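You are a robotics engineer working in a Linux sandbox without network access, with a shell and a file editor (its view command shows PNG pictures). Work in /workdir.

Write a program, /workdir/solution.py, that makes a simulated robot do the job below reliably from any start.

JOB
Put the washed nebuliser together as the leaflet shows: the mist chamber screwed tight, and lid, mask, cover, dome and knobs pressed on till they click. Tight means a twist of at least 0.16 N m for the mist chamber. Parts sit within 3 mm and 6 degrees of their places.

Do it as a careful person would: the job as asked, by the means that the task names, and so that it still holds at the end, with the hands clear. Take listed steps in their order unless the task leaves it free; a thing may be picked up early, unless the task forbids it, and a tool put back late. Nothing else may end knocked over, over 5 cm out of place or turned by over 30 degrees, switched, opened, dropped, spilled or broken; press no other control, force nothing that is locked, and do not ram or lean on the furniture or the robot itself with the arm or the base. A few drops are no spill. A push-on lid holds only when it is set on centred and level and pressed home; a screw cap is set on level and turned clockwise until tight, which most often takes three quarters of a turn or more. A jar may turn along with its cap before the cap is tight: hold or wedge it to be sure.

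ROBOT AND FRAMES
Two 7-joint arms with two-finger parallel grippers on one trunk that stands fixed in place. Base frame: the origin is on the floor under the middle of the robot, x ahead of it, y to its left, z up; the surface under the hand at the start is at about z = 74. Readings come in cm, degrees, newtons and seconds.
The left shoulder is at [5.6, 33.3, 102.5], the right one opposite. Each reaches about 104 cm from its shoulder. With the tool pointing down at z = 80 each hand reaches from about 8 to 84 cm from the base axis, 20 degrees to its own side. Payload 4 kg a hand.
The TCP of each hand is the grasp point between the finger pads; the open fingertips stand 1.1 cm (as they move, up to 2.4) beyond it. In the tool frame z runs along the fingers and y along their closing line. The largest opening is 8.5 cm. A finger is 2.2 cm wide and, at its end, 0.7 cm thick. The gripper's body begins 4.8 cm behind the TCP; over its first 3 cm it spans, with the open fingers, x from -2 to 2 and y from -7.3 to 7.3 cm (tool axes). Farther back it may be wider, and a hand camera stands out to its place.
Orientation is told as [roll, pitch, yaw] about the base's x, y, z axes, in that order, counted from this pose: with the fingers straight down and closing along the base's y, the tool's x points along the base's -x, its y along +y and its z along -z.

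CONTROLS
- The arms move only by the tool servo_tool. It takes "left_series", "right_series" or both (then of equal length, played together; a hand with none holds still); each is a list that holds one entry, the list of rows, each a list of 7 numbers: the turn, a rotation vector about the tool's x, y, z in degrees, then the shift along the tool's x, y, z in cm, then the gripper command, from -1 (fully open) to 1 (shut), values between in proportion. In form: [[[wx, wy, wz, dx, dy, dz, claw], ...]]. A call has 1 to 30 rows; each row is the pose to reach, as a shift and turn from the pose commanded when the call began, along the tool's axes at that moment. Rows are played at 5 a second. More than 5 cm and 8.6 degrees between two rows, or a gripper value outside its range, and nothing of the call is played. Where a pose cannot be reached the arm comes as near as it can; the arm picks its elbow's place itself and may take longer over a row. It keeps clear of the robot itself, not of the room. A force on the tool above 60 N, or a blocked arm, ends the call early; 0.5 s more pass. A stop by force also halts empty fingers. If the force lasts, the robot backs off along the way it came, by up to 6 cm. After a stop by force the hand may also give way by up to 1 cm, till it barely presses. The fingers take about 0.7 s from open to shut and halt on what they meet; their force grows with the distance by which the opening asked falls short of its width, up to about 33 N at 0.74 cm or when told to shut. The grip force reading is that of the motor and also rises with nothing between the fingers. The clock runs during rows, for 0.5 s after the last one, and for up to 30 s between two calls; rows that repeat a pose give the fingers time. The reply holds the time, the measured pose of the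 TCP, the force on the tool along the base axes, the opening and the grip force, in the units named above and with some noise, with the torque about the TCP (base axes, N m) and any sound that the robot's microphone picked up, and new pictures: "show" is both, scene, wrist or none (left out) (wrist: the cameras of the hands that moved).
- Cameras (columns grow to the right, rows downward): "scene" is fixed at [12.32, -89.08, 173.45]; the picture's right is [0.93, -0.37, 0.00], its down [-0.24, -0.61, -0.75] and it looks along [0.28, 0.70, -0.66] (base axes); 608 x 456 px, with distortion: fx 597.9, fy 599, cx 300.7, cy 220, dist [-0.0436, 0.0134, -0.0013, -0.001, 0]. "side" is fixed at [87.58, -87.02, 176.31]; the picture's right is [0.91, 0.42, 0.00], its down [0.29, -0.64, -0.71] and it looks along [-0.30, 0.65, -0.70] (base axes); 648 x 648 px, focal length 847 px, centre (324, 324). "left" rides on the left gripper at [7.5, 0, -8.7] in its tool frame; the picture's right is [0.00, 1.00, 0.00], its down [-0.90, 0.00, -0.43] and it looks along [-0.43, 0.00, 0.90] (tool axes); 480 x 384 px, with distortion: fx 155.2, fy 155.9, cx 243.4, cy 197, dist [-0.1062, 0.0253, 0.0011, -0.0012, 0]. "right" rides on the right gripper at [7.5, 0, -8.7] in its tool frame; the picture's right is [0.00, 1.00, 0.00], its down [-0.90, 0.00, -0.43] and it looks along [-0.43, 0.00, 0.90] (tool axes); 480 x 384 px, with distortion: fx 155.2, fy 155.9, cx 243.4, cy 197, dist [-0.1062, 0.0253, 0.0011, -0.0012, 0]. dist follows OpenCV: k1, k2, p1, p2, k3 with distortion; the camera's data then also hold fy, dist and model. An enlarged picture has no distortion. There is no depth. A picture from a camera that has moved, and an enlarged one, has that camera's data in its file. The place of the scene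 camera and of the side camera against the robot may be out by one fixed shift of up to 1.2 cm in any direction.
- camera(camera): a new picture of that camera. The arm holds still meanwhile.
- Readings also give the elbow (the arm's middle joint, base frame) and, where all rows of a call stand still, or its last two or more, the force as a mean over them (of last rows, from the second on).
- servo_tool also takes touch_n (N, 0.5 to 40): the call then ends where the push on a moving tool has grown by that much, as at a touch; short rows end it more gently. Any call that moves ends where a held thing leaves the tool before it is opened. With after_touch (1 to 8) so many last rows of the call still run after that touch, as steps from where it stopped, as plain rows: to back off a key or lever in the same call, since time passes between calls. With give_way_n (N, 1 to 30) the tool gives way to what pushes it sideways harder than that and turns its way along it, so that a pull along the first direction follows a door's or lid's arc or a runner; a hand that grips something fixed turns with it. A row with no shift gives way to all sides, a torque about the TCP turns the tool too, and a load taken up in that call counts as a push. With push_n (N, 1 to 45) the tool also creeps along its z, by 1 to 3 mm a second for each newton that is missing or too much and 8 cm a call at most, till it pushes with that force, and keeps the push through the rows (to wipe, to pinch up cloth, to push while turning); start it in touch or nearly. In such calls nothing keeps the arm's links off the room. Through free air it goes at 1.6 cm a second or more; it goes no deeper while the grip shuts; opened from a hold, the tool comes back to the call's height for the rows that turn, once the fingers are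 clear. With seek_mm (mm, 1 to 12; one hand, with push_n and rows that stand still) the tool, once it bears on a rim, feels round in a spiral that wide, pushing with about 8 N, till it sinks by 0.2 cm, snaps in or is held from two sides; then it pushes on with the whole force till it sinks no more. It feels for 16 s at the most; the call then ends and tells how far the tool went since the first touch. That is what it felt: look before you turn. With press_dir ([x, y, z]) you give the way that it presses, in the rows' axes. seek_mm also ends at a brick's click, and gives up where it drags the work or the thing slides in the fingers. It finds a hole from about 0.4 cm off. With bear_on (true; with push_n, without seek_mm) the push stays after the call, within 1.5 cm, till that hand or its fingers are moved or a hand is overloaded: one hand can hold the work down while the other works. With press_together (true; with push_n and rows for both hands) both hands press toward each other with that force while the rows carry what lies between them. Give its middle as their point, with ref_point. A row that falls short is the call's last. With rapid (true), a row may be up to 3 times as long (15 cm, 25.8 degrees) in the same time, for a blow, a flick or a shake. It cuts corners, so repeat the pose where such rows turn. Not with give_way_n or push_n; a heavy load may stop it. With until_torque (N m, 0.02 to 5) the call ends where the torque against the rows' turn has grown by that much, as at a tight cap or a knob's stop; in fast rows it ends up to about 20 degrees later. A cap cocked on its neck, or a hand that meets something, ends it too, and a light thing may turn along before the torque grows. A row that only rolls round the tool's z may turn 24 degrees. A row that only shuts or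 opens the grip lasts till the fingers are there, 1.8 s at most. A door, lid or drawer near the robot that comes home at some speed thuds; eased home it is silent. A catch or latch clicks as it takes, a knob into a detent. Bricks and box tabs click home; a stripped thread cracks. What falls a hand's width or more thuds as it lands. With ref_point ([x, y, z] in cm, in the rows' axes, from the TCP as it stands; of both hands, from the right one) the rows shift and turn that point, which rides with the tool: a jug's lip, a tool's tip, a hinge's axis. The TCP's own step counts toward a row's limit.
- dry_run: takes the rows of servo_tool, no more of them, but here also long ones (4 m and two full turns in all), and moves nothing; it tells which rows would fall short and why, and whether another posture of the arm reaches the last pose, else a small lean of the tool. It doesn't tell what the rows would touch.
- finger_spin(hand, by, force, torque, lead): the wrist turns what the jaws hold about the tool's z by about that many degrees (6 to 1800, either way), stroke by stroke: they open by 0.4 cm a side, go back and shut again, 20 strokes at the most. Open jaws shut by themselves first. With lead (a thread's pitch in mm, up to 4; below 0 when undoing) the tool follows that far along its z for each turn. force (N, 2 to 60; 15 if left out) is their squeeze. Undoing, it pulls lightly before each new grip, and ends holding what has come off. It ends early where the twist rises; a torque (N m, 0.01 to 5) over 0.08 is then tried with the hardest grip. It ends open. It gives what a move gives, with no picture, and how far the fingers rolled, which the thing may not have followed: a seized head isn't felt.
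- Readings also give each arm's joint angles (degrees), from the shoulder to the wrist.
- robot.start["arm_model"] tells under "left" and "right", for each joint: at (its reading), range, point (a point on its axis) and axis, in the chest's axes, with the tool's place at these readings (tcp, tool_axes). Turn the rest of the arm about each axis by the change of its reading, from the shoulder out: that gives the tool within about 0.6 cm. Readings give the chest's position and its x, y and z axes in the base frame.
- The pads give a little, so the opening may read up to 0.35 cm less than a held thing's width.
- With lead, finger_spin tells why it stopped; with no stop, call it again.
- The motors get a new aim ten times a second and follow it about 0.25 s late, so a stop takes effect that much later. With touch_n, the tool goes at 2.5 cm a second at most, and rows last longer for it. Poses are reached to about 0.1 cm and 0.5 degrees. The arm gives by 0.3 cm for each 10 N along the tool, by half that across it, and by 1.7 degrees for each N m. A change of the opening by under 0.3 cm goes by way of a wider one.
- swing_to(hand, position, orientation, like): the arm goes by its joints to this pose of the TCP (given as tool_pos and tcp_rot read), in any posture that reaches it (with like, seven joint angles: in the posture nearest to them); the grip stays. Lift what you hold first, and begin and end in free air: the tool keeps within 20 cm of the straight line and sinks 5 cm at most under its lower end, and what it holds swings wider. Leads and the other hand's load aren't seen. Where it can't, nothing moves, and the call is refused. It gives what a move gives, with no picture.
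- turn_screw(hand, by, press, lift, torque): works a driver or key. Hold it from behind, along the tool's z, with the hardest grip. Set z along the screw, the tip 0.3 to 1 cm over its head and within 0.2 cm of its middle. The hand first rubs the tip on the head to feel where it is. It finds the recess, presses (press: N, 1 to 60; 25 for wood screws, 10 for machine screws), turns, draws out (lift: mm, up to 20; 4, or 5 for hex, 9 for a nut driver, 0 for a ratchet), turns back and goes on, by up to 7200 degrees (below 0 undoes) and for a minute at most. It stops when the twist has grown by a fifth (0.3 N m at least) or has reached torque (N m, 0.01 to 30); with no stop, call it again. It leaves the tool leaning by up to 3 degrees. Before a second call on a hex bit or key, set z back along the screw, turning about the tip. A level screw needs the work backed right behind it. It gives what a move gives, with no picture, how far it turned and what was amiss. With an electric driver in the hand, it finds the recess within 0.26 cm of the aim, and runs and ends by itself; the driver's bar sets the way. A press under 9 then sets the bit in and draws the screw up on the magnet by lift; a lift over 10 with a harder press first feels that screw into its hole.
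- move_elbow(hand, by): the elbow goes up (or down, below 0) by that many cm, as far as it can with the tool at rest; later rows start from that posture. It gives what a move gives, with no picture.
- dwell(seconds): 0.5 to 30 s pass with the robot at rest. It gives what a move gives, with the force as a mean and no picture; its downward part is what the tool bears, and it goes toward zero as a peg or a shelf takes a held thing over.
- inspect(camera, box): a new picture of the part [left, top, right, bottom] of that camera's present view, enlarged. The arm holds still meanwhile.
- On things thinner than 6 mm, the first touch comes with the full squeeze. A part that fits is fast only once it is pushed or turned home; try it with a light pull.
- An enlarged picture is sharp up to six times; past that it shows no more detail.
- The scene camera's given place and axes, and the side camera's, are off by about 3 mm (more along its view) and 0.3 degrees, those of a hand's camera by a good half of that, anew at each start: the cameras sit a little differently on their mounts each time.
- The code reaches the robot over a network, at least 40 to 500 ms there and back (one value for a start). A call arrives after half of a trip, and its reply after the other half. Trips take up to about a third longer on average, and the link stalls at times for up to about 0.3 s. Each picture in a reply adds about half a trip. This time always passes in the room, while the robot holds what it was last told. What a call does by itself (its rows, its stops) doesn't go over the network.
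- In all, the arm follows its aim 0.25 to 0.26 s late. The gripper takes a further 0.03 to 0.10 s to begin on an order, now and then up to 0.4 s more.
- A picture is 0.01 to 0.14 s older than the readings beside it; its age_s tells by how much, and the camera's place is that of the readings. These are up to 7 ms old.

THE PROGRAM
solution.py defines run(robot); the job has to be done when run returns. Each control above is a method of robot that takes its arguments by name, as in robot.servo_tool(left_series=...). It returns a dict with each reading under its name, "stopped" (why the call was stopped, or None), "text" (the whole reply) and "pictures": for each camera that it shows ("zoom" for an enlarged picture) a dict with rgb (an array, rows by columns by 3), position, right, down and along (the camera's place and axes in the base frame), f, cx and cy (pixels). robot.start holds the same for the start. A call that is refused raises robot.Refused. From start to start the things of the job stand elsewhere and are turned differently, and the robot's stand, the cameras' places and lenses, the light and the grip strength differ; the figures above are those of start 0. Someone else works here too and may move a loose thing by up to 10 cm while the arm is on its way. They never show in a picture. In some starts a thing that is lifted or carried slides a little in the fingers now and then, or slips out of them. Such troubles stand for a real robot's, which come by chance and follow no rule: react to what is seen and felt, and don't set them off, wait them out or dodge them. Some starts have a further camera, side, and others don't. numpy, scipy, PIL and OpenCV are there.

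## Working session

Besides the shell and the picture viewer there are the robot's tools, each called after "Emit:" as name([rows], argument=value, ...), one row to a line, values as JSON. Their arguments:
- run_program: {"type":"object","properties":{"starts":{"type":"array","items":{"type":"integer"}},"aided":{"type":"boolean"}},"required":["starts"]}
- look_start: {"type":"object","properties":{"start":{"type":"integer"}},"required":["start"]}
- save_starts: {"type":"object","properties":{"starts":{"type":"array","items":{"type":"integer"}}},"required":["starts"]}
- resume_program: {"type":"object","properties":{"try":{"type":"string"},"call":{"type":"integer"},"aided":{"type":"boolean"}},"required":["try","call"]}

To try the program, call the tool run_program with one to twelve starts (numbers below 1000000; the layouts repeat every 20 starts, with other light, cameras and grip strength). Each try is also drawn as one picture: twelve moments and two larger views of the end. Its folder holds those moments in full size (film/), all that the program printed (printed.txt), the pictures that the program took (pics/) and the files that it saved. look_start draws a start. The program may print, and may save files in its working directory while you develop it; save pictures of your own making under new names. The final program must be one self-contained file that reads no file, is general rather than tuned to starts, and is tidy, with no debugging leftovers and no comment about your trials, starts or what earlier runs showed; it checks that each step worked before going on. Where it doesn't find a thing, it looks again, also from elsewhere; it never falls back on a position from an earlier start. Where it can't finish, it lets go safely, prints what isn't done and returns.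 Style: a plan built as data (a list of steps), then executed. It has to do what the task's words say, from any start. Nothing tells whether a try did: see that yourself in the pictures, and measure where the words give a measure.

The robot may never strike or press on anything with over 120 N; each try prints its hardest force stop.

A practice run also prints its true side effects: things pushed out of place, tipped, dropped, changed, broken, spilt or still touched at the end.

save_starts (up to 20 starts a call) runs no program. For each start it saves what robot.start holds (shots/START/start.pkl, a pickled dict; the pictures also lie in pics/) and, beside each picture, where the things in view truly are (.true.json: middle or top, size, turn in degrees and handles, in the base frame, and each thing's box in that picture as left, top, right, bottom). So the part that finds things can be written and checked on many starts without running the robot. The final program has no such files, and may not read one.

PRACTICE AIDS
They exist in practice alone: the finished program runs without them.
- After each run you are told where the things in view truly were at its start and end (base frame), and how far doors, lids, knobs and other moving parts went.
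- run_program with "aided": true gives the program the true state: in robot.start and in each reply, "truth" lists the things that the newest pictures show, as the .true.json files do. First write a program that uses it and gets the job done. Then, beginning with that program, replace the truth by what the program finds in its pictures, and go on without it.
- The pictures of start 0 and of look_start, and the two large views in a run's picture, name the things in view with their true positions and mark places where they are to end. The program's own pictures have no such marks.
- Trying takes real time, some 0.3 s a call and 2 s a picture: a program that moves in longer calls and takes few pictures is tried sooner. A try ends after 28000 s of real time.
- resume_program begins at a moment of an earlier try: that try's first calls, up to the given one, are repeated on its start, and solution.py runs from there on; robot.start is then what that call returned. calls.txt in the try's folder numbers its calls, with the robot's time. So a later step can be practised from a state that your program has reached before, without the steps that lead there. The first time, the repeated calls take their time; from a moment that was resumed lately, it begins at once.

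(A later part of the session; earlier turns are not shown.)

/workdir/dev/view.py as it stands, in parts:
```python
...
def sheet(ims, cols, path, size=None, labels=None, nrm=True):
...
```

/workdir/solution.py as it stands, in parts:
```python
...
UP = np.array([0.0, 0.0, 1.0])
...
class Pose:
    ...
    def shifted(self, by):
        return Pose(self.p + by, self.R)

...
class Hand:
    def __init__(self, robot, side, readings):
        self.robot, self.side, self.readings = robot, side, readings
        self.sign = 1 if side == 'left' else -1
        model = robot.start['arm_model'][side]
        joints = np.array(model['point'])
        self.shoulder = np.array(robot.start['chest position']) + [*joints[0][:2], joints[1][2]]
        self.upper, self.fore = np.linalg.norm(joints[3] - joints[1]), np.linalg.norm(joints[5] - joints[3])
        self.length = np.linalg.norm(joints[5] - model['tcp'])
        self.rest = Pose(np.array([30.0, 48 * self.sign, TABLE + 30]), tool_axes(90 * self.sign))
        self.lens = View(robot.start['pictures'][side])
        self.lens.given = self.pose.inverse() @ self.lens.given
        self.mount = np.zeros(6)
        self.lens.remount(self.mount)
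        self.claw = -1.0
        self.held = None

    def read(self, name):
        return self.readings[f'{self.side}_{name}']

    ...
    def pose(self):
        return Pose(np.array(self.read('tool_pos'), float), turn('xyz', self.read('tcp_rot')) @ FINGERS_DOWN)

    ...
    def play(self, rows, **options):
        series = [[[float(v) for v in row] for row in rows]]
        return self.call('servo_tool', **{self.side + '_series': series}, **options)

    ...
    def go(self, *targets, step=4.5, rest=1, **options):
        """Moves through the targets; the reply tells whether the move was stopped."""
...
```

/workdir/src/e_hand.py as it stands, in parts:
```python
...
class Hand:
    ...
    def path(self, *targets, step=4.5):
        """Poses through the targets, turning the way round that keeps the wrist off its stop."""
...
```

```bash
cd /workdir; cat > dev/ns.py <<'E'
import sys,glob,numpy as np
sys.path.insert(0,'/workdir/dev')
from view import *
d=glob.glob(f'/workdir/runs/{sys.argv[1]}*')[0]; pat=sys.argv[2] if len(sys.argv)>2 else ''
fs=sorted(glob.glob(d+'/n*.jpg'))
if '-' in pat: a,b=map(int,pat.split('-')); fs=[f for f in fs if a<=int(f.split('/')[-1][1:4])<=b]
elif pat[:1].isdigit(): fs=[f for f in fs if int(f.split('/')[-1][1:4]) in map(int,pat.split(','))]
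else: fs=[f for f in fs if pat in f.split('/')[-1]]
w=int(sys.argv[3]) if len(sys.argv)>3 else 400
sheet([np.array(Image.open(f)) for f in fs],min(len(fs),1920//w),'/workdir/v/a.png',size=(w,w*4//5),labels=[f.split('/')[-1][1:-4] for f in fs],nrm=False)
E
sed 's/stopped in row [0-9]* (.* hand): the force on the tool changed by as much.*got/TOUCH/' runs/012_start3/printed.txt | head -110; python dev/ns.py 012 hover 480
```

```text
[1] pick air filter [np.float64(0.73)] [-0.06  0.04  0.  ]
[2] hover 0.87 [-0.02  0.03  0.04] 0.1 0.88 [0.04 0.03 0.  ]
   touch [ 0.05 -0.01 -0.01] [0.3, -0.1, 0.8] [0.0, 0.03, 0.05] 3.15 TOUCH []
   press [ 0.05 -0.02 -0.01] [0.9, 0.6, 0.7] [0.0, 0.0, -0.02] 3.15 TOUCH []
[3] check 0.95 [ 0.    0.01 -0.01]
[4] pick water float [np.float64(0.66)] [-0.02  0.12  0.  ]
[5] hover 0.66 [ 0.02 -0.06  0.02] 0.4 0.88 [-0.04 -0.06  0.  ]
   touch [-0.01  0.1  -0.01] [-0.6, 0.3, 0.3] [-0.03, 0.01, 0.03] 1.77 TOUCH []
   press [ 0.    0.11 -0.01] [-0.1, 0.2, 0.3] [-0.01, -0.02, -0.01] 1.77 TOUCH []
[6] check 0.99 [ 0.03  0.07 -0.22]
[7] pick filter cover [np.float64(0.61)] [0.05 0.06 0.  ]
[8] hover 0.86 [-0.01 -0.07  0.09] 0.3 0.84 [0.03 0.03 0.  ]
   touch [ 0.05 -0.07  1.19] [0.9, 0.7, 0.2] [-0.01, 0.0, -0.02] 4.5 TOUCH []
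   press [ 0.01 -0.01 -0.07] [-3.0, 0.0, 0.4] [0.06, -0.12, 0.0] 4.5 TOUCH []
   press [ 0.01 -0.01 -0.07] [-0.3, 0.0, 0.0] [0.01, -0.01, -0.01] 4.5 TOUCH []
   press [ 0.02 -0.02 -0.08] [0.1, -0.4, 0.4] [0.03, -0.01, 0.01] 4.5 TOUCH []
[9] check 0.95 [ 0.02  0.01 -0.15]
[10] pick float dome [np.float64(0.71)] [-0.    0.07  0.  ]
[11] hover 0.99 [-0.13  0.02  0.05] 1.2 0.83 [-0.03 -0.02  0.  ]
   touch [-0.01 -0.01 -0.05] [0.6, -1.3, -1.8] [0.21, -0.09, -0.01] 3.2 TOUCH []
   press [-0.01 -0.01 -0.05] [0.3, -0.3, 0.9] [0.0, -0.03, -0.04] 3.2 TOUCH []
   press [-0.01  0.   -0.06] [-1.6, -0.3, 1.6] [0.14, -0.11, 0.05] 3.2 TOUCH []
   press [-0.01  0.   -0.06] [-0.7, -0.1, -0.2] [0.15, -0.11, -0.01] 3.2 TOUCH []
[12] check 1.0 [-0.    0.   -0.14]
[13] pick control knob [np.float64(0.74)] [-0.08  0.08  0.  ]
[14] hover 0.8 [ 0.08 -0.03  0.03] 0.2 0.89 [-0.03  0.04  0.  ]
   touch [-0.02 -0.01  1.  ] [-0.6, -0.3, 0.5] [-0.02, -0.03, -0.03] 2.63 TOUCH []
   press [-0.02 -0.04 -0.01] [-2.2, 1.4, 1.2] [-0.16, 0.17, -0.04] 2.63 TOUCH []
   press [-0.01 -0.04 -0.01] [-1.8, -1.4, 0.9] [-0.05, 0.05, 0.02] 2.63 TOUCH []
   press [-0.01 -0.04 -0.02] [-0.2, -0.9, 1.0] [-0.05, 0.03, 0.02] 2.63 TOUCH []
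[15] check 0.96 [ 0.04 -0.03 -0.08]
[16] pick control knob [np.float64(0.74)] [0.05 0.04 0.  ]
[17] hover 0.78 [ 0.05 -0.07  0.03] 0.3 0.0 [0. 0. 0.]
   touch [ 0.02 -0.02 -0.01] [0.7, 1.6, -2.5] [0.02, -0.05, -0.03] 2.65 TOUCH []
   press [ 0.02 -0.02 -0.01] [0.5, 0.4, 1.4] [0.05, -0.05, -0.03] 2.65 TOUCH []
   press [ 0.02 -0.02 -0.01] [0.5, -0.5, 0.1] [0.03, -0.06, -0.06] 2.65 TOUCH []
   press [ 0.02 -0.02 -0.01] [-0.4, -0.1, 1.0] [0.03, -0.01, -0.03] 2.65 TOUCH []
[18] check 0.93 [ 0.04 -0.03 -0.11]
[19] pick air duct [np.float64(0.49)] [-0.02 -0.02  0.  ]
[20] hover 0.86 [ 0.05  0.02 -0.02] 1.2 0.8 [ 0.05 -0.03  0.  ]
   touch [ 0.03 -0.03  0.03] [0.1, 0.8, 0.6] [-0.01, 0.01, -0.01] 2.21 TOUCH []
   press [ 0.01 -0.04  0.04] [-1.4, 0.0, 0.7] [-0.02, -0.03, 0.02] 2.21 TOUCH []
[21] check 0.93 [ 0.04  0.04 -0.17]
[22] pick tank seal [np.float64(0.67), np.float64(0.67)] [-0.06 -0.02  0.  ]
[23] hover 0.62 [-0.04 -0.03  0.01] 0.7 0.88 [-0.09 -0.02  0.  ]
   touch [ 0.03 -0.05  0.49] [-0.3, 0.2, -0.8] [0.04, 0.03, 0.02] 4.95 TOUCH []
   press [ 0.02 -0.03 -0.04] [-0.7, 1.0, 0.7] [-0.02, -0.04, 0.01] 4.95 TOUCH []
[24] check 0.81 [ 0.05 -0.04  0.01]
[25] pick solution cup [np.float64(0.64)] [0.05 0.03 0.  ]
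[26] hover 0.93 [-0.1  -0.11 -0.  ] 0.2 0.67 [ 0.09 -0.06  0.  ]
   touch [-0.01  0.01 -0.02] [-1.1, 0.4, 1.4] [0.02, 0.0, -0.04] 3.92 TOUCH []
   press [-0.02 -0.02 -0.02] [-0.5, -0.2, 0.9] [0.04, 0.0, -0.02] 3.92 TOUCH []
[27] check 0.88 [-0.06 -0.03 -0.01]
[28] pick mist chamber [np.float64(0.72), np.float64(0.72)] [0.05 0.01 0.  ]
[29] hover 0.7 [-0.08 -0.05 -0.02] 0.4 0.66 [ 0.11 -0.05  0.  ]
   touch [0.04 0.03 0.57] [0.2, -1.1, -0.8] [0.14, 0.07, -0.01] 5.71 TOUCH []
   spin [ 0.08 -0.02  0.22] [0.6, 0.4, 0.3] [0.02, 0.01, 0.0] 7.14 the twist at the wrist rose to the torque asked for []
time_s: 539.3
left_tool_pos: [50.14, -0.2, 88.68]
left_tcp_rot: [0.8, 0.6, 93.7]
left_wrist_force: [0.6, 0.4, 0.3]
left_mean force: [0.13, 0.37, 0.1]
left_moment: [0.02, 0.01, 0.0]
left_grip_width: 7.14
left_gripper_force: 0.1
left_joint angles: [30.2, 41.6, -11.1, 76.6, 7.2, 62.6, 44.4]
left_elbow: [30.27, 19.55, 134.15]
right_tool_pos: [30.24, -47.98, 103.66]
right_tcp_rot: [0.1, 0.3, -89.6]
right_wrist_force: [0.1, 0.3, -0.6]
right_mean force: [0.0, 0.28, 0.07]
right_moment: [0.01, 0.0, -0.04]
right_grip_width: 5.88
right_gripper_force: 0.0
right_joint angles: [-32.1, -1.8, 0.2, 110.2, -0.3, 71.6, 122.9]
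right_elbow: [4.55, -32.8, 144.52]
chest position: [-0.01, 0.0, 102.49]
chest axes: [[1.0, 0.0, 0.0], [0.0, 1.0, 0.0], [0.0, 0.0, 1.0]]
fingers rolled: 530.0
strokes: 5
stopped: the twist at the wrist rose to the torque asked for
[30] check 0.78 [0.01 0.06 0.1 ]
[31] pick splash guard [np.float64(0.81)] [0.01 0.07 0.  ]
[32] hover 0.34 [ 0.04  0.01 -0.  ] 0.2 0.86 [ 0.   -0.02  0.  ]
   touch [-0.01  0.05 -0.45] [0.7, -1.1, -0.4] [-0.01, 0.01, -0.04] 0.02 None []
   press [ 0.01  0.   -2.06] [-0.7, 0.5, 0.4] [-0.02, 0.01, -0.01] 0.02 None []
[33] check 0.56 [-0.01 -0.02  0.07]
[34] pick chamber lid [np.float64(0.64)] [ 0.03 -0.1   0.  ]
[35] hover 0.88 [-0.09 -0.07  0.05] 0.3 0.91 [ 0.02 -0.01  0.  ]
   touch [-0.06  0.02  0.12] [-0.1, 0.2, 1.0] [0.02, 0.05, -0.01] 2.39 TOUCH []
   press [-0.04 -0.01  0.12] [-0.7, 0.4, 1.5] [0.04, 0.04, -0.01] 2.39 TOUCH []
   press [-0.03 -0.01 -0.01] [-1.4, 0.8, -1.7] [0.04, 0.01, -0.02] 2.39 TOUCH []
   press [-0.04 -0.01 -0.01] [-0.1, -0.3, 0.2] [0.04, 0.03, 0.05] 2.39 TOUCH []
[36] check 0.9 [ 0.02  0.01 -0.19]
[37] pick face mask [np.float64(0.68)] [ 0.06 -0.1   0.  ]
[38] hover 0.53 [-0.04 -0.06  0.06] 0.2 0.91 [-0.    0.02  0.  ]
   touch [ 0.08 -0.02  2.08] [-1.0, 0.3, 1.5] [0.03, 0.04, -0.03] 5.76 TOUCH []
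   press [ 0.02 -0.03  0.44] [-1.1, -0.2, 0.4] [0.01, 0.06, -0.01] 5.76 None []
   press [-0.04 -0.01  0.02] [-1.1, 0.0, 0.6] [0.01, -0.05, 0.01] 5.76 TOUCH []
   press [-0.03 -0.01  0.02] [0.0, -0.6, 1.1] [0.03, -0.01, -0.01] 5.76 TOUCH []
[39] check 0.74 [ 0.01 -0.04 -0.1 ]
```

View /workdir/v/a.png

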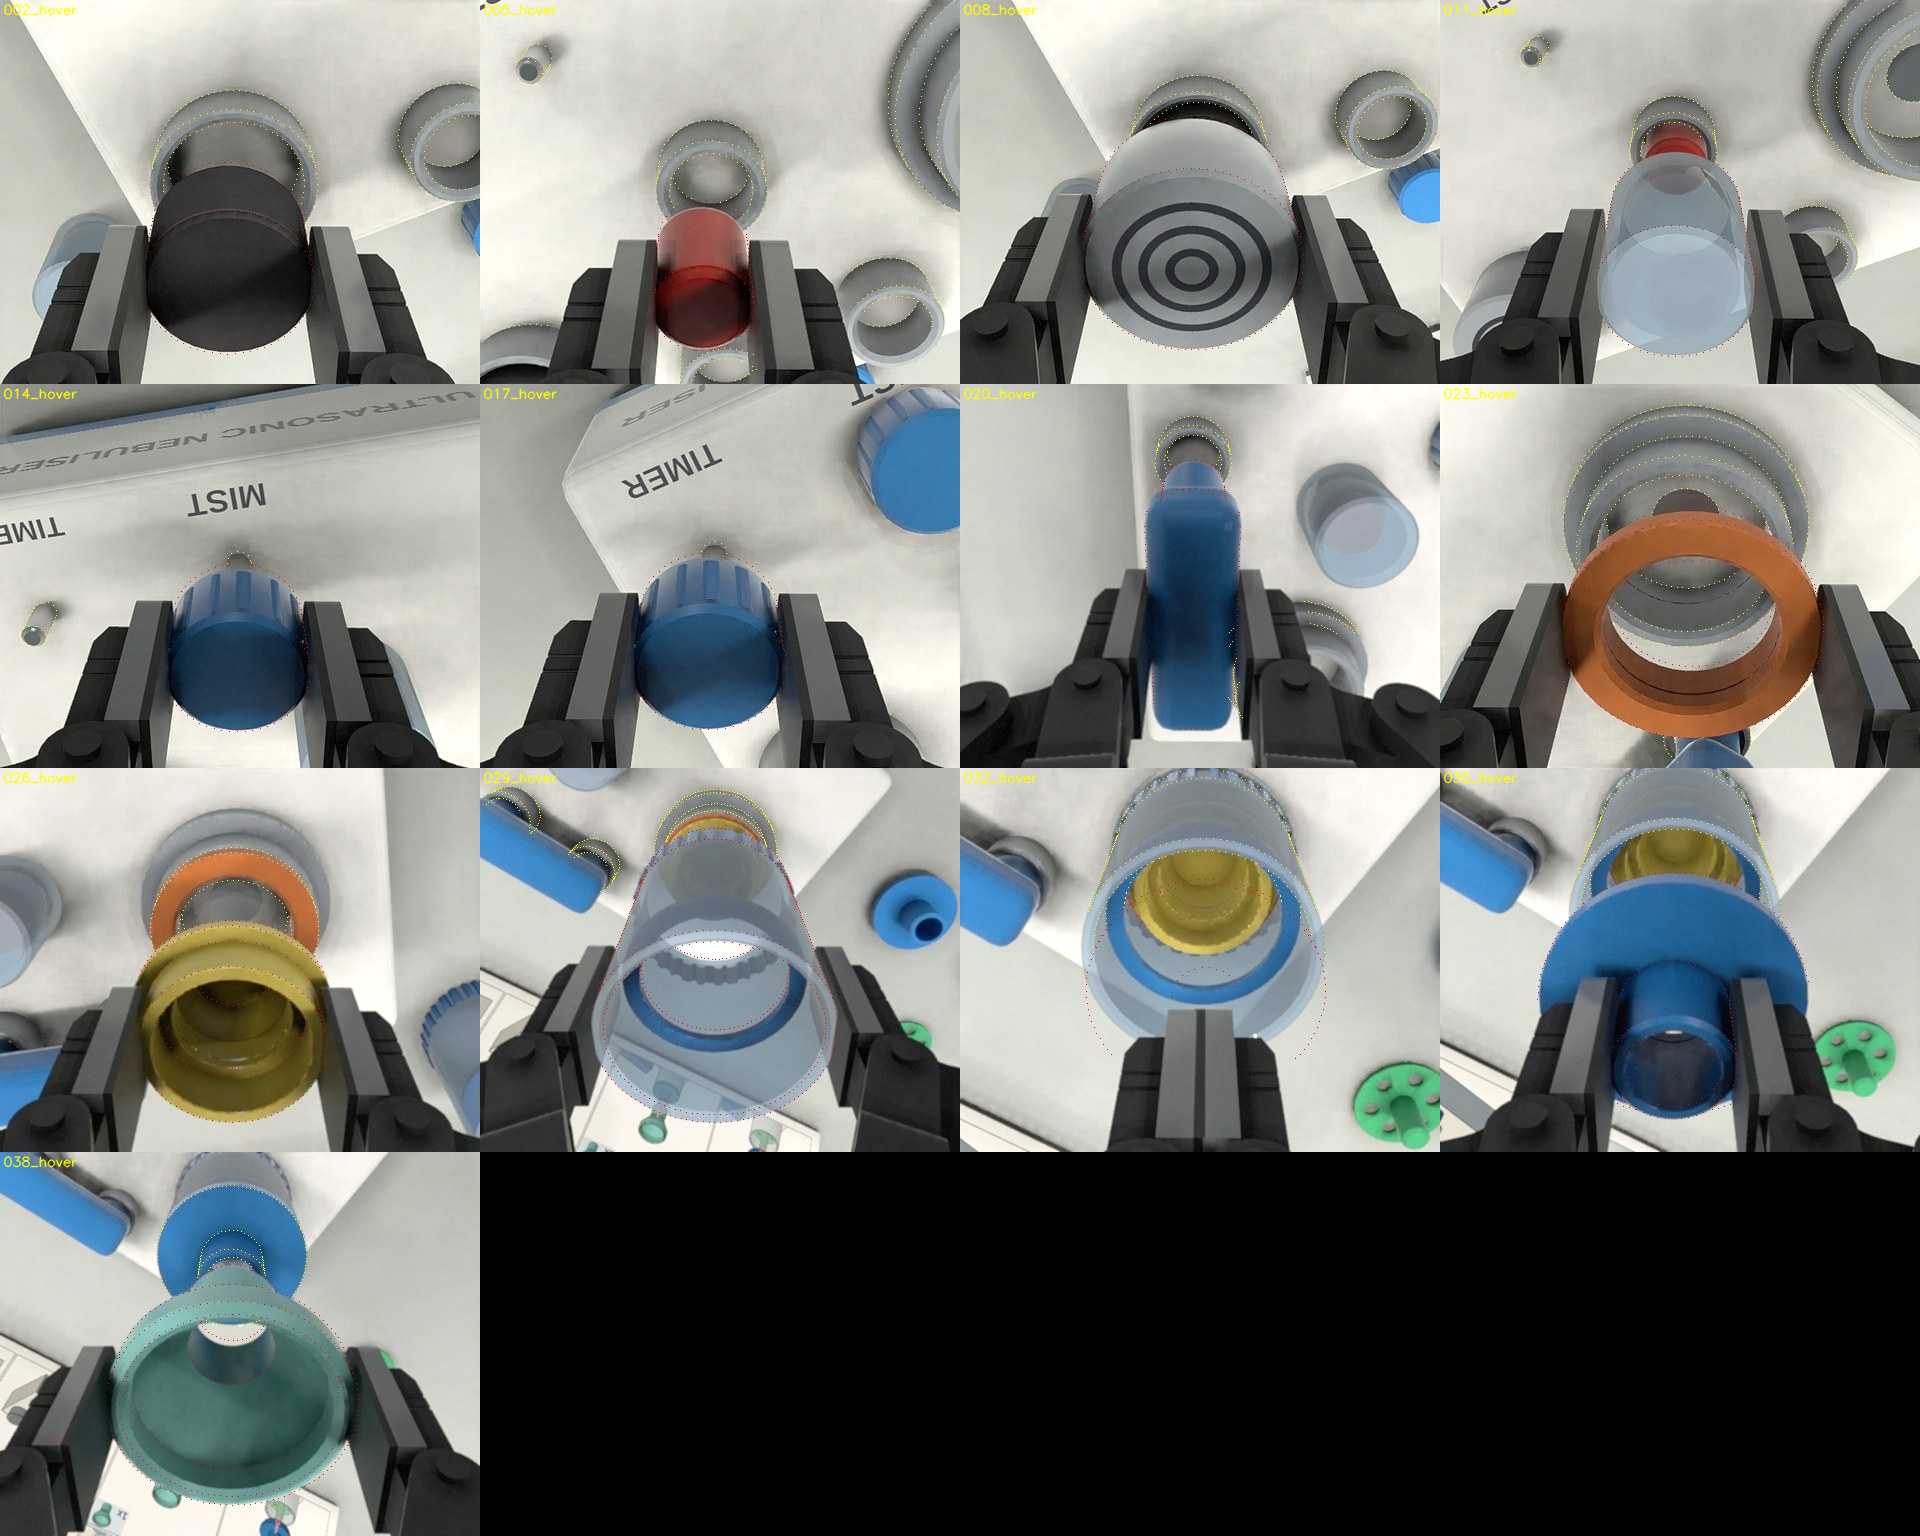

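```bash
cd /workdir; ls runs/012_start3 | grep -v '^n0'; sed -i "s/\['stopped in row \([0-9]*\) (.* hand): the force on the tool changed by as much as was asked; the commanded pose now lies on the row's line, as far along as the tool got'/[TOUCH\1/; s/\[\"stopped in row \([0-9]*\) (.* hand): the force on the tool changed by as much as was asked; the commanded pose now lies on the row's line, as far along as the tool got\"/[TOUCH\1/" runs/012_start3/log.txt; grep -o '\[[^][]*\]$' runs/012_start3/log.txt | sed 's/[0-9.]\+/N/g' | sort | uniq -c; grep -n -B3 -A22 finger_spin runs/012_start3/log.txt | cut -c1-200; tail -22 runs/012_start3/log.txt | cut -c1-200; sed -n 1,8p runs/012_start3/calls.txt | cut -c1-200
```

```text
calls.txt
film
film.png
log.txt
notes.pkl
pics
printed.txt
solution.py
      1 ['fingers rolled: N', 'strokes: N', 'stopped: the twist at the wrist rose to the torque asked for']
      2 []
217-480.1 l servo_tool n=3 {} -> [50.12, -0.28, 92.33] [-0.2, 0.1, 30.0] F[-0.2, 0.6, -0.3] M[0.0, -0.01, -0.01] w5.71 j7=106.0 ["left joints allow a turn about the tool's z of: [100.0, -320.0]"]
218-481.6 l servo_tool n=3 {} -> [50.07, -0.12, 92.34] [-0.2, 0.1, 30.0] F[-0.5, 0.3, 0.0] M[0.0, -0.04, 0.0] w5.71 j7=106.0 ["left joints allow a turn about the tool's z of: [100.0, -320.0]"]
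219-486.1 l servo_tool n=22 {'touch_n': 3} -> [50.1, -0.15, 89.03] [0.0, 0.2, 30.0] F[0.2, -1.1, -0.8] M[0.14, 0.07, -0.01] w5.71 j7=106.2 ["left joints allow a turn about the tool's z of: [100.0, -33
220:539.3 l finger_spin n=0 {'hand': 'left', 'by': 720, 'force': 20, 'torque': 0.25, 'lead': 3} -> [50.14, -0.2, 88.68] [0.8, 0.6, 93.7] F[0.6, 0.4, 0.3] M[0.02, 0.01, 0.0] w7.14 j7=44.4 ['fingers rol
221-540.7 l servo_tool n=2 {} -> [50.14, -0.2, 88.68] [0.8, 0.6, 93.7] F[-0.6, 0.3, -0.9] M[-0.02, 0.03, 0.03] w6.66 j7=44.4 ["left joints allow a turn about the tool's z of: [160.0, -260.0]"]
222-542.5 l servo_tool n=5 {} -> [50.06, -0.33, 96.34] [0.7, 0.6, 93.7] F[0.0, 0.0, -0.6] M[-0.01, -0.02, -0.03] w6.66 j7=44.9 ["left joints allow a turn about the tool's z of: [160.0, -250.0]"]
223-546.1 l servo_tool n=10 {} -> [59.44, 23.22, 88.13] [0.1, 0.1, 60.0] F[1.0, 0.5, 0.8] M[-0.02, -0.02, -0.02] w3.36 j7=99.1 ["left joints allow a turn about the tool's z of: [100.0, -320.0]"]
224-548.0 l servo_tool n=3 {} -> [59.21, 23.11, 80.52] [0.1, 0.1, 60.0] F[-0.6, -0.5, 0.0] M[0.01, 0.01, 0.03] w3.36 j7=97.1 ["left joints allow a turn about the tool's z of: [110.0, -330.0]"]
225-549.9 l servo_tool n=4 {'touch_n': 4} -> [59.25, 23.03, 78.42] [-0.1, -0.2, 60.1] F[0.2, -0.9, 0.3] M[0.01, -0.01, 0.01] w3.36 j7=96.7 ["left joints allow a turn about the tool's z of: [110.0, -33
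226-551.2 l servo_tool n=3 {} -> [59.25, 23.02, 78.45] [-0.1, -0.3, 60.1] F[0.5, -0.2, -0.2] M[0.01, -0.01, 0.01] w3.36 j7=96.7 ["left joints allow a turn about the tool's z of: [110.0, -330.0]"]
227-552.6 l servo_tool n=3 {} -> [59.3, 23.14, 78.45] [-0.2, 0.2, 60.1] F[-0.3, 0.0, 0.5] M[-0.01, 0.03, 0.01] w3.36 j7=97.3 ["left joints allow a turn about the tool's z of: [110.0, -330.0]"]
228-554.3 l servo_tool n=2 {} -> [59.31, 23.14, 78.46] [-0.2, 0.2, 60.1] F[0.2, 0.2, 0.6] M[0.02, 0.05, -0.01] w0.02 j7=97.3 ["left joints allow a turn about the tool's z of: [110.0, -330.0]"]
229-557.6 l servo_tool n=12 {} -> [50.14, -0.22, 95.77] [0.1, 0.1, 29.9] F[-0.5, -0.3, 0.7] M[0.04, -0.03, 0.01] w0.02 j7=101.1 ["left joints allow a turn about the tool's z of: [90.0, -320.0]"]
230-559.5 l servo_tool n=3 {} -> [50.35, -0.06, 94.2] [0.1, 0.2, 29.9] F[-0.1, 0.0, 0.5] M[0.02, -0.02, -0.01] w0.02 j7=101.0 ["left joints allow a turn about the tool's z of: [90.0, -320.0]"]
231-560.9 l servo_tool n=3 {} -> [50.32, -0.31, 94.24] [0.1, 0.1, 29.9] F[-0.2, 0.2, 0.3] M[-0.05, 0.0, -0.01] w0.02 j7=100.8 ["left joints allow a turn about the tool's z of: [90.0, -320.0]"]
232-562.4 l servo_tool n=3 {} -> [50.26, -0.16, 94.27] [0.1, 0.1, 29.9] F[-0.3, 0.2, -0.2] M[0.01, 0.02, 0.0] w0.02 j7=100.9 ["left joints allow a turn about the tool's z of: [90.0, -320.0]"]
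233-563.7 l servo_tool n=3 {} -> [50.26, -0.16, 94.26] [0.1, 0.1, 29.9] F[0.2, -0.1, 0.0] M[0.01, 0.0, -0.01] w0.02 j7=100.9 ["left joints allow a turn about the tool's z of: [90.0, -320.0]"]
234-565.1 l servo_tool n=3 {} -> [50.27, -0.23, 94.15] [0.1, 0.1, 29.9] F[-0.5, 0.0, -0.2] M[0.05, 0.02, 0.0] w0.02 j7=100.8 ["left joints allow a turn about the tool's z of: [90.0, -320.0]"]
235-566.5 l servo_tool n=3 {} -> [50.28, -0.22, 94.23] [0.1, 0.1, 29.9] F[0.3, 0.6, -0.4] M[-0.02, 0.0, 0.03] w0.02 j7=100.9 ["left joints allow a turn about the tool's z of: [90.0, -320.0]"]
236-570.7 l servo_tool n=17 {'touch_n': 3} -> [50.28, -0.15, 90.91] [0.2, 0.1, 29.9] F[0.7, -1.1, -0.4] M[-0.01, 0.01, -0.04] w0.02 j7=100.0 ["left joints allow a turn about the tool's z of: [100.0, -
237-574.7 l servo_tool n=16 {'touch_n': 5} -> [50.3, -0.2, 89.3] [0.2, 0.1, 29.9] F[-0.7, 0.5, 0.4] M[-0.02, 0.01, -0.01] w0.02 j7=99.6 ["left joints allow a turn about the tool's z of: [100.0, -320.0
238-575.9 l servo_tool n=2 {} -> [50.3, -0.2, 89.34] [0.1, 0.1, 29.9] F[-0.7, -0.5, 0.3] M[-0.01, 0.02, -0.02] w0.02 j7=99.6 ["left joints allow a turn about the tool's z of: [100.0, -320.0]"]
239-577.5 l servo_tool n=2 {} -> [50.26, -0.15, 89.33] [0.2, 0.2, 29.9] F[-1.3, 1.2, 0.3] M[0.04, 0.03, 0.01] w2.17 j7=99.6 ["left joints allow a turn about the tool's z of: [100.0, -320.0]"]
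240-579.2 l servo_tool n=5 {} -> [50.26, -0.18, 95.6] [0.1, 0.1, 29.9] F[0.0, 0.0, 0.4] M[0.02, 0.0, -0.01] w2.21 j7=101.1 ["left joints allow a turn about the tool's z of: [90.0, -320.0]"]
241-582.5 l servo_tool n=8 {} -> [49.09, 15.41, 88.06] [-0.1, -0.1, 59.8] F[-0.6, 0.0, 0.3] M[0.02, -0.02, 0.02] w4.38 j7=85.9 ["left joints allow a turn about the tool's z of: [130.0, -330.0]"]
242-584.6 l servo_tool n=3 {} -> [48.65, 15.17, 80.78] [0.1, 0.0, 59.8] F[0.0, 0.8, -0.2] M[0.01, -0.01, 0.01] w4.38 j7=83.8 ["left joints allow a turn about the tool's z of: [130.0, -330.0]"]
617.9 l servo_tool n=2 {} -> [50.01, -0.2, 92.68] [-0.2, -0.1, 30.0] F[-0.5, 0.2, -0.1] M[-0.01, -0.02, -0.01] w3.2 j7=99.2 ["left joints allow a turn about the tool's z of: [100.0, -320.0]"]
619.7 l servo_tool n=5 {} -> [49.96, -0.24, 99.46] [-0.2, -0.1, 30.0] F[-0.5, -0.1, 0.1] M[0.02, -0.02, -0.01] w3.16 j7=100.8 ["left joints allow a turn about the tool's z of: [90.0, -320.0]"]
623.6 l servo_tool n=11 {} -> [49.37, 26.17, 88.99] [0.1, 0.0, 74.9] F[-1.0, -0.4, -0.6] M[0.0, 0.01, 0.0] w7.8 j7=86.3 ["left joints allow a turn about the tool's z of: [140.0, -330.0]"]
625.8 l servo_tool n=3 {} -> [49.23, 26.29, 82.0] [-0.1, 0.1, 74.9] F[-0.5, -0.9, 0.0] M[-0.04, -0.01, -0.01] w7.8 j7=83.7 ["left joints allow a turn about the tool's z of: [140.0, -330.0]"]
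627.6 l servo_tool n=4 {'touch_n': 4} -> [48.97, 26.35, 80.11] [-0.1, 0.1, 74.9] F[0.1, 0.1, -0.7] M[-0.01, 0.01, 0.0] w7.8 j7=82.9 ["left joints allow a turn about the tool's z of: [140.0, -330.0]"]
629.0 l servo_tool n=3 {} -> [49.18, 26.25, 79.93] [-0.1, 0.1, 74.9] F[-0.2, 0.3, -0.2] M[0.03, -0.03, -0.04] w7.8 j7=82.8 ["left joints allow a turn about the tool's z of: [140.0, -330.0]"]
631.3 l servo_tool n=2 {} -> [49.17, 26.15, 79.97] [0.1, 0.1, 75.3] F[-0.1, -1.0, -1.1] M[-0.01, -0.01, 0.01] w5.76 j7=82.4 ["left joints allow a turn about the tool's z of: [140.0, -330.0]"]
634.9 l servo_tool n=13 {} -> [50.22, -0.06, 99.44] [0.0, -0.2, 30.2] F[0.2, 0.0, -0.1] M[-0.01, -0.02, 0.0] w5.76 j7=100.6 ["left joints allow a turn about the tool's z of: [90.0, -310.0]"]
636.9 l servo_tool n=3 {} -> [50.16, -0.27, 98.23] [0.1, -0.2, 29.7] F[0.3, -0.1, 0.7] M[0.02, 0.01, 0.02] w5.76 j7=100.4 ["left joints allow a turn about the tool's z of: [90.0, -320.0]"]
638.3 l servo_tool n=3 {} -> [50.02, -0.33, 98.27] [0.0, -0.2, 30.2] F[-0.6, -0.1, -0.9] M[-0.02, 0.0, 0.01] w5.76 j7=99.8 ["left joints allow a turn about the tool's z of: [90.0, -320.0]"]
639.6 l servo_tool n=3 {} -> [50.07, -0.23, 98.27] [0.0, -0.2, 30.2] F[0.4, -0.9, -0.7] M[0.03, -0.01, -0.02] w5.76 j7=99.9 ["left joints allow a turn about the tool's z of: [90.0, -320.0]"]
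641.0 l servo_tool n=3 {} -> [49.96, -0.2, 98.17] [0.0, -0.2, 30.2] F[0.7, 0.1, -0.6] M[0.02, 0.0, 0.0] w5.76 j7=99.9 ["left joints allow a turn about the tool's z of: [90.0, -320.0]"]
642.4 l servo_tool n=3 {} -> [50.06, -0.23, 98.14] [0.0, -0.2, 30.2] F[0.0, -0.2, 0.4] M[0.0, 0.0, 0.04] w5.76 j7=99.9 ["left joints allow a turn about the tool's z of: [90.0, -320.0]"]
643.8 l servo_tool n=3 {} -> [50.06, -0.23, 98.15] [0.0, -0.2, 30.2] F[-0.6, 0.1, -0.2] M[0.0, -0.03, 0.03] w5.76 j7=99.9 ["left joints allow a turn about the tool's z of: [90.0, -320.0]"]
645.5 l servo_tool n=14 {'touch_n': 3} -> [50.14, -0.26, 97.87] [0.0, -0.2, 30.3] F[-1.0, 0.3, 1.5] M[0.03, 0.04, -0.03] w5.76 j7=99.9 ["left joints allow a turn about the tool's z of: [90.0, -320.0]"
649.5 l servo_tool n=16 {'touch_n': 8} -> [50.08, -0.27, 96.23] [0.1, -0.1, 30.3] F[-1.1, -0.2, 0.4] M[0.01, 0.06, -0.01] w5.76 j7=99.4 ["left joints allow a turn about the tool's z of: [90.0, -320.0]
653.0 l servo_tool n=16 {'touch_n': 10} -> [50.02, -0.25, 95.81] [0.0, -0.2, 30.2] F[-1.1, 0.0, 0.6] M[0.01, -0.05, 0.01] w5.76 j7=99.2 ["left joints allow a turn about the tool's z of: [90.0, -320.0]
655.5 l servo_tool n=16 {'touch_n': 10} -> [50.03, -0.25, 95.81] [0.0, -0.2, 30.2] F[0.0, -0.6, 1.1] M[0.03, -0.01, -0.01] w5.76 j7=99.2 ["left joints allow a turn about the tool's z of: [90.0, -320.0
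656.8 l servo_tool n=2 {} -> [50.02, -0.25, 95.81] [0.0, -0.2, 30.2] F[0.5, -0.2, 0.2] M[-0.01, 0.0, 0.02] w5.76 j7=99.2 ["left joints allow a turn about the tool's z of: [90.0, -320.0]"]
658.1 l servo_tool n=2 {} -> [50.02, -0.25, 95.81] [0.0, -0.2, 30.2] F[0.1, 1.1, 0.1] M[0.0, -0.01, 0.02] w6.64 j7=99.2 ["left joints allow a turn about the tool's z of: [90.0, -320.0]"]
659.9 l servo_tool n=5 {} -> [50.15, -0.26, 102.15] [0.0, -0.2, 30.2] F[-0.7, -0.1, 0.4] M[-0.02, 0.01, 0.01] w6.64 j7=100.9 ["left joints allow a turn about the tool's z of: [90.0, -310.0]"]
664.3 l servo_tool n=15 {} -> [29.76, 48.13, 104.31] [-0.2, 0.0, 90.4] F[0.2, 0.2, -0.1] M[-0.02, -0.01, -0.01] w6.64 j7=122.4 ["left joints allow a turn about the tool's z of: [50.0, -290.0]"]
1 1.3 s servo_tool
2 4.7 s swing_to
3 5.9 s servo_tool
4 8.9 s swing_to
5 12.0 s servo_tool
6 12.2 s inspect
7 15.0 s servo_tool
8 15.3 s inspect
```

```bash
cd /workdir; grep -n "touch_n" runs/012_start3/log.txt | sed -n 7,20p | cut -c1-150; grep -n " 1[5-9][0-9]\.[0-9] s\| 20[0-9]\.[0-9] s" runs/012_start3/calls.txt | sed -n 1,60p | tr '\n' ';'; grep -ci "click\|sound\|hear" runs/012_start3/log.txt
```

```text
62:165.6 r servo_tool n=4 {'touch_n': 4} -> [42.53, -32.37, 77.17] [-0.1, -0.1, -75.1] F[-0.2, 0.4, -0.4] M[0.05, -0.02, 0.02] w6.67 j7=83.8 ["right j
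73:184.7 r servo_tool n=14 {'touch_n': 3} -> [51.68, -15.05, 85.46] [-0.2, 0.0, -30.0] F[0.9, 0.7, 0.2] M[-0.01, 0.0, -0.02] w4.5 j7=108.1 ["right joi
74:188.8 r servo_tool n=16 {'touch_n': 8} -> [51.64, -14.99, 84.2] [0.0, 0.0, -30.0] F[-3.0, 0.0, 0.4] M[0.06, -0.12, 0.0] w4.5 j7=107.5 ["right joint
75:191.2 r servo_tool n=16 {'touch_n': 10} -> [51.64, -14.99, 84.2] [0.1, 0.1, -30.1] F[-0.3, 0.0, 0.0] M[0.01, -0.01, -0.01] w4.5 j7=107.6 ["right jo
76:193.3 r servo_tool n=16 {'touch_n': 10} -> [51.65, -15.0, 84.19] [0.2, 0.1, -30.1] F[0.1, -0.4, 0.4] M[0.03, -0.01, 0.01] w4.5 j7=107.6 ["right joi
83:211.2 r servo_tool n=4 {'touch_n': 4} -> [54.95, -22.98, 77.92] [-0.1, -0.3, 74.8] F[0.2, -0.6, -1.0] M[-0.01, -0.02, 0.0] w5.25 j7=-91.0 ["right j
95:237.9 r servo_tool n=17 {'touch_n': 3} -> [48.17, -7.39, 85.04] [0.1, -0.3, -30.1] F[0.6, -1.3, -1.8] M[0.21, -0.09, -0.01] w3.2 j7=98.8 ["right jo
96:240.1 r servo_tool n=16 {'touch_n': 8} -> [48.17, -7.39, 85.04] [0.0, -0.4, -30.1] F[0.3, -0.3, 0.9] M[0.0, -0.03, -0.04] w3.2 j7=98.7 ["right join
97:242.3 r servo_tool n=16 {'touch_n': 10} -> [48.17, -7.38, 85.03] [-0.1, -0.4, -30.1] F[-1.6, -0.3, 1.6] M[0.14, -0.11, 0.05] w3.2 j7=98.6 ["right j
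98:244.4 r servo_tool n=16 {'touch_n': 10} -> [48.17, -7.38, 85.03] [-0.1, -0.5, -30.1] F[-0.7, -0.1, -0.2] M[0.15, -0.11, -0.01] w3.2 j7=98.5 ["right
104:256.8 r servo_tool n=4 {'touch_n': 4} -> [32.5, -39.02, 76.8] [0.0, 0.1, -90.2] F[0.3, 0.3, 0.0] M[0.0, -0.03, 0.01] w4.65 j7=86.1 ["right joints 
115:275.7 r servo_tool n=10 {'touch_n': 3} -> [43.89, -9.44, 84.95] [0.3, -0.3, -15.0] F[-0.6, -0.3, 0.5] M[-0.02, -0.03, -0.03] w2.63 j7=109.1 ["righ
116:279.3 r servo_tool n=16 {'touch_n': 8} -> [43.89, -9.47, 83.94] [0.1, 0.0, -14.9] F[-2.2, 1.4, 1.2] M[-0.16, 0.17, -0.04] w2.63 j7=108.6 ["right j
117:281.3 r servo_tool n=16 {'touch_n': 10} -> [43.9, -9.47, 83.94] [0.0, 0.1, -14.8] F[-1.8, -1.4, 0.9] M[-0.05, 0.05, 0.02] w2.63 j7=108.8 ["right j
76:76 152.7 s servo_tool;77:77 154.4 s servo_tool;78:78 155.6 s servo_tool;79:79 156.9 s servo_tool;80:80 158.5 s servo_tool;81:81 158.8 s inspect;82:82 161.8 s servo_tool;83:83 162.0 s inspect;84:84 163.7 s servo_tool;85:85 165.6 s servo_tool;86:86 167.1 s servo_tool;87:87 168.5 s servo_tool;88:88 170.1 s servo_tool;89:89 173.1 s servo_tool;90:90 173.4 s inspect;91:91 175.1 s servo_tool;92:92 176.5 s servo_tool;93:93 177.9 s servo_tool;94:94 179.3 s servo_tool;95:95 180.7 s servo_tool;96:96 182.1 s servo_tool;97:97 184.7 s servo_tool;98:98 188.8 s servo_tool;99:99 191.2 s servo_tool;100:100 193.3 s servo_tool;101:101 194.5 s servo_tool;102:102 195.9 s servo_tool;103:103 197.7 s servo_tool;104:104 198.0 s inspect;105:105 203.7 s servo_tool;106:106 207.2 s servo_tool;107:107 207.4 s inspect;108:108 209.1 s servo_tool;6
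```

```bash
cd /workdir; grep -n -i "click\|sound\|hear" runs/012_start3/log.txt | cut -c1-330
cat src/[a-y]_*.py > solution.py; cat >> solution.py <<'E'
def run(robot):
    rd=dict(robot.start); h=Hand(robot,'right',rd); h.claw=1
    def say(t,r): print(t,h.pose.p,h.read('wrist_force'),r.get('right_mean force'),[l for l in r['text'].split('\n') if not l.startswith(('left_','right_','chest','time','right joints','left joints'))],[k for k in r if not k.startswith(('left','right','chest','time','text','pict'))])
    for n in (8,16,24,32):
        say(f'touch{n}',h.go(h.pose.shifted(-2*UP),step=.1,rest=0,touch_n=n))
    for n in (10,20,30):
        say(f'push{n}',h.play([[0,0,0,0,0,0,1]]*8,push_n=n))
E
sed -i "s/self.lens = View(robot.start\['pictures'\]\[side\])/self.lens = View(robot.start['pictures'].get(side) or robot.camera(camera=side)['pictures'][side])/; s/model = robot.start\['arm_model'\]\[side\]/model = robot.start.get('arm_model',{}).get(side) or dict(point=np.eye(7,3),tcp=np.zeros(3))/" solution.py
```

```text
74:188.8 r servo_tool n=16 {'touch_n': 8} -> [51.64, -14.99, 84.2] [0.0, 0.0, -30.0] F[-3.0, 0.0, 0.4] M[0.06, -0.12, 0.0] w4.5 j7=107.5 ["right joints allow a turn about the tool's z of: [350.0, -100.0]", 'heard: snap', "stopped in row 16 (right hand): the force on the tool changed by as much as was asked; the commanded pose no
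95:237.9 r servo_tool n=17 {'touch_n': 3} -> [48.17, -7.39, 85.04] [0.1, -0.3, -30.1] F[0.6, -1.3, -1.8] M[0.21, -0.09, -0.01] w3.2 j7=98.8 ["right joints allow a turn about the tool's z of: [340.0, -110.0]", 'heard: snap', "stopped in row 17 (right hand): the force on the tool changed by as much as was asked; the commanded pose
116:279.3 r servo_tool n=16 {'touch_n': 8} -> [43.89, -9.47, 83.94] [0.1, 0.0, -14.9] F[-2.2, 1.4, 1.2] M[-0.16, 0.17, -0.04] w2.63 j7=108.6 ["right joints allow a turn about the tool's z of: [360.0, -100.0]", 'heard: snap', "stopped in row 14 (right hand): the force on the tool changed by as much as was asked; the commanded pos
137:322.9 r servo_tool n=11 {'touch_n': 3} -> [44.03, -14.72, 83.96] [0.1, 0.2, -30.1] F[0.7, 1.6, -2.5] M[0.02, -0.05, -0.03] w2.65 j7=101.9 ["right joints allow a turn about the tool's z of: [360.0, -110.0]", 'heard: snap', "stopped in row 11 (right hand): the force on the tool changed by as much as was asked; the commanded po
257:612.7 l servo_tool n=16 {'touch_n': 10} -> [50.03, -0.2, 92.68] [-0.1, 0.0, 30.0] F[-1.4, 0.8, -1.7] M[0.04, 0.01, -0.02] w2.39 j7=99.3 ["left joints allow a turn about the tool's z of: [100.0, -320.0]", 'heard: snap', "stopped in row 9 (left hand): the force on the tool changed by as much as was asked; the commanded pose no
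276:653.0 l servo_tool n=16 {'touch_n': 10} -> [50.02, -0.25, 95.81] [0.0, -0.2, 30.2] F[-1.1, 0.0, 0.6] M[0.01, -0.05, 0.01] w5.76 j7=99.2 ["left joints allow a turn about the tool's z of: [90.0, -320.0]", 'heard: snap', "stopped in row 13 (left hand): the force on the tool changed by as much as was asked; the commanded pose no
```

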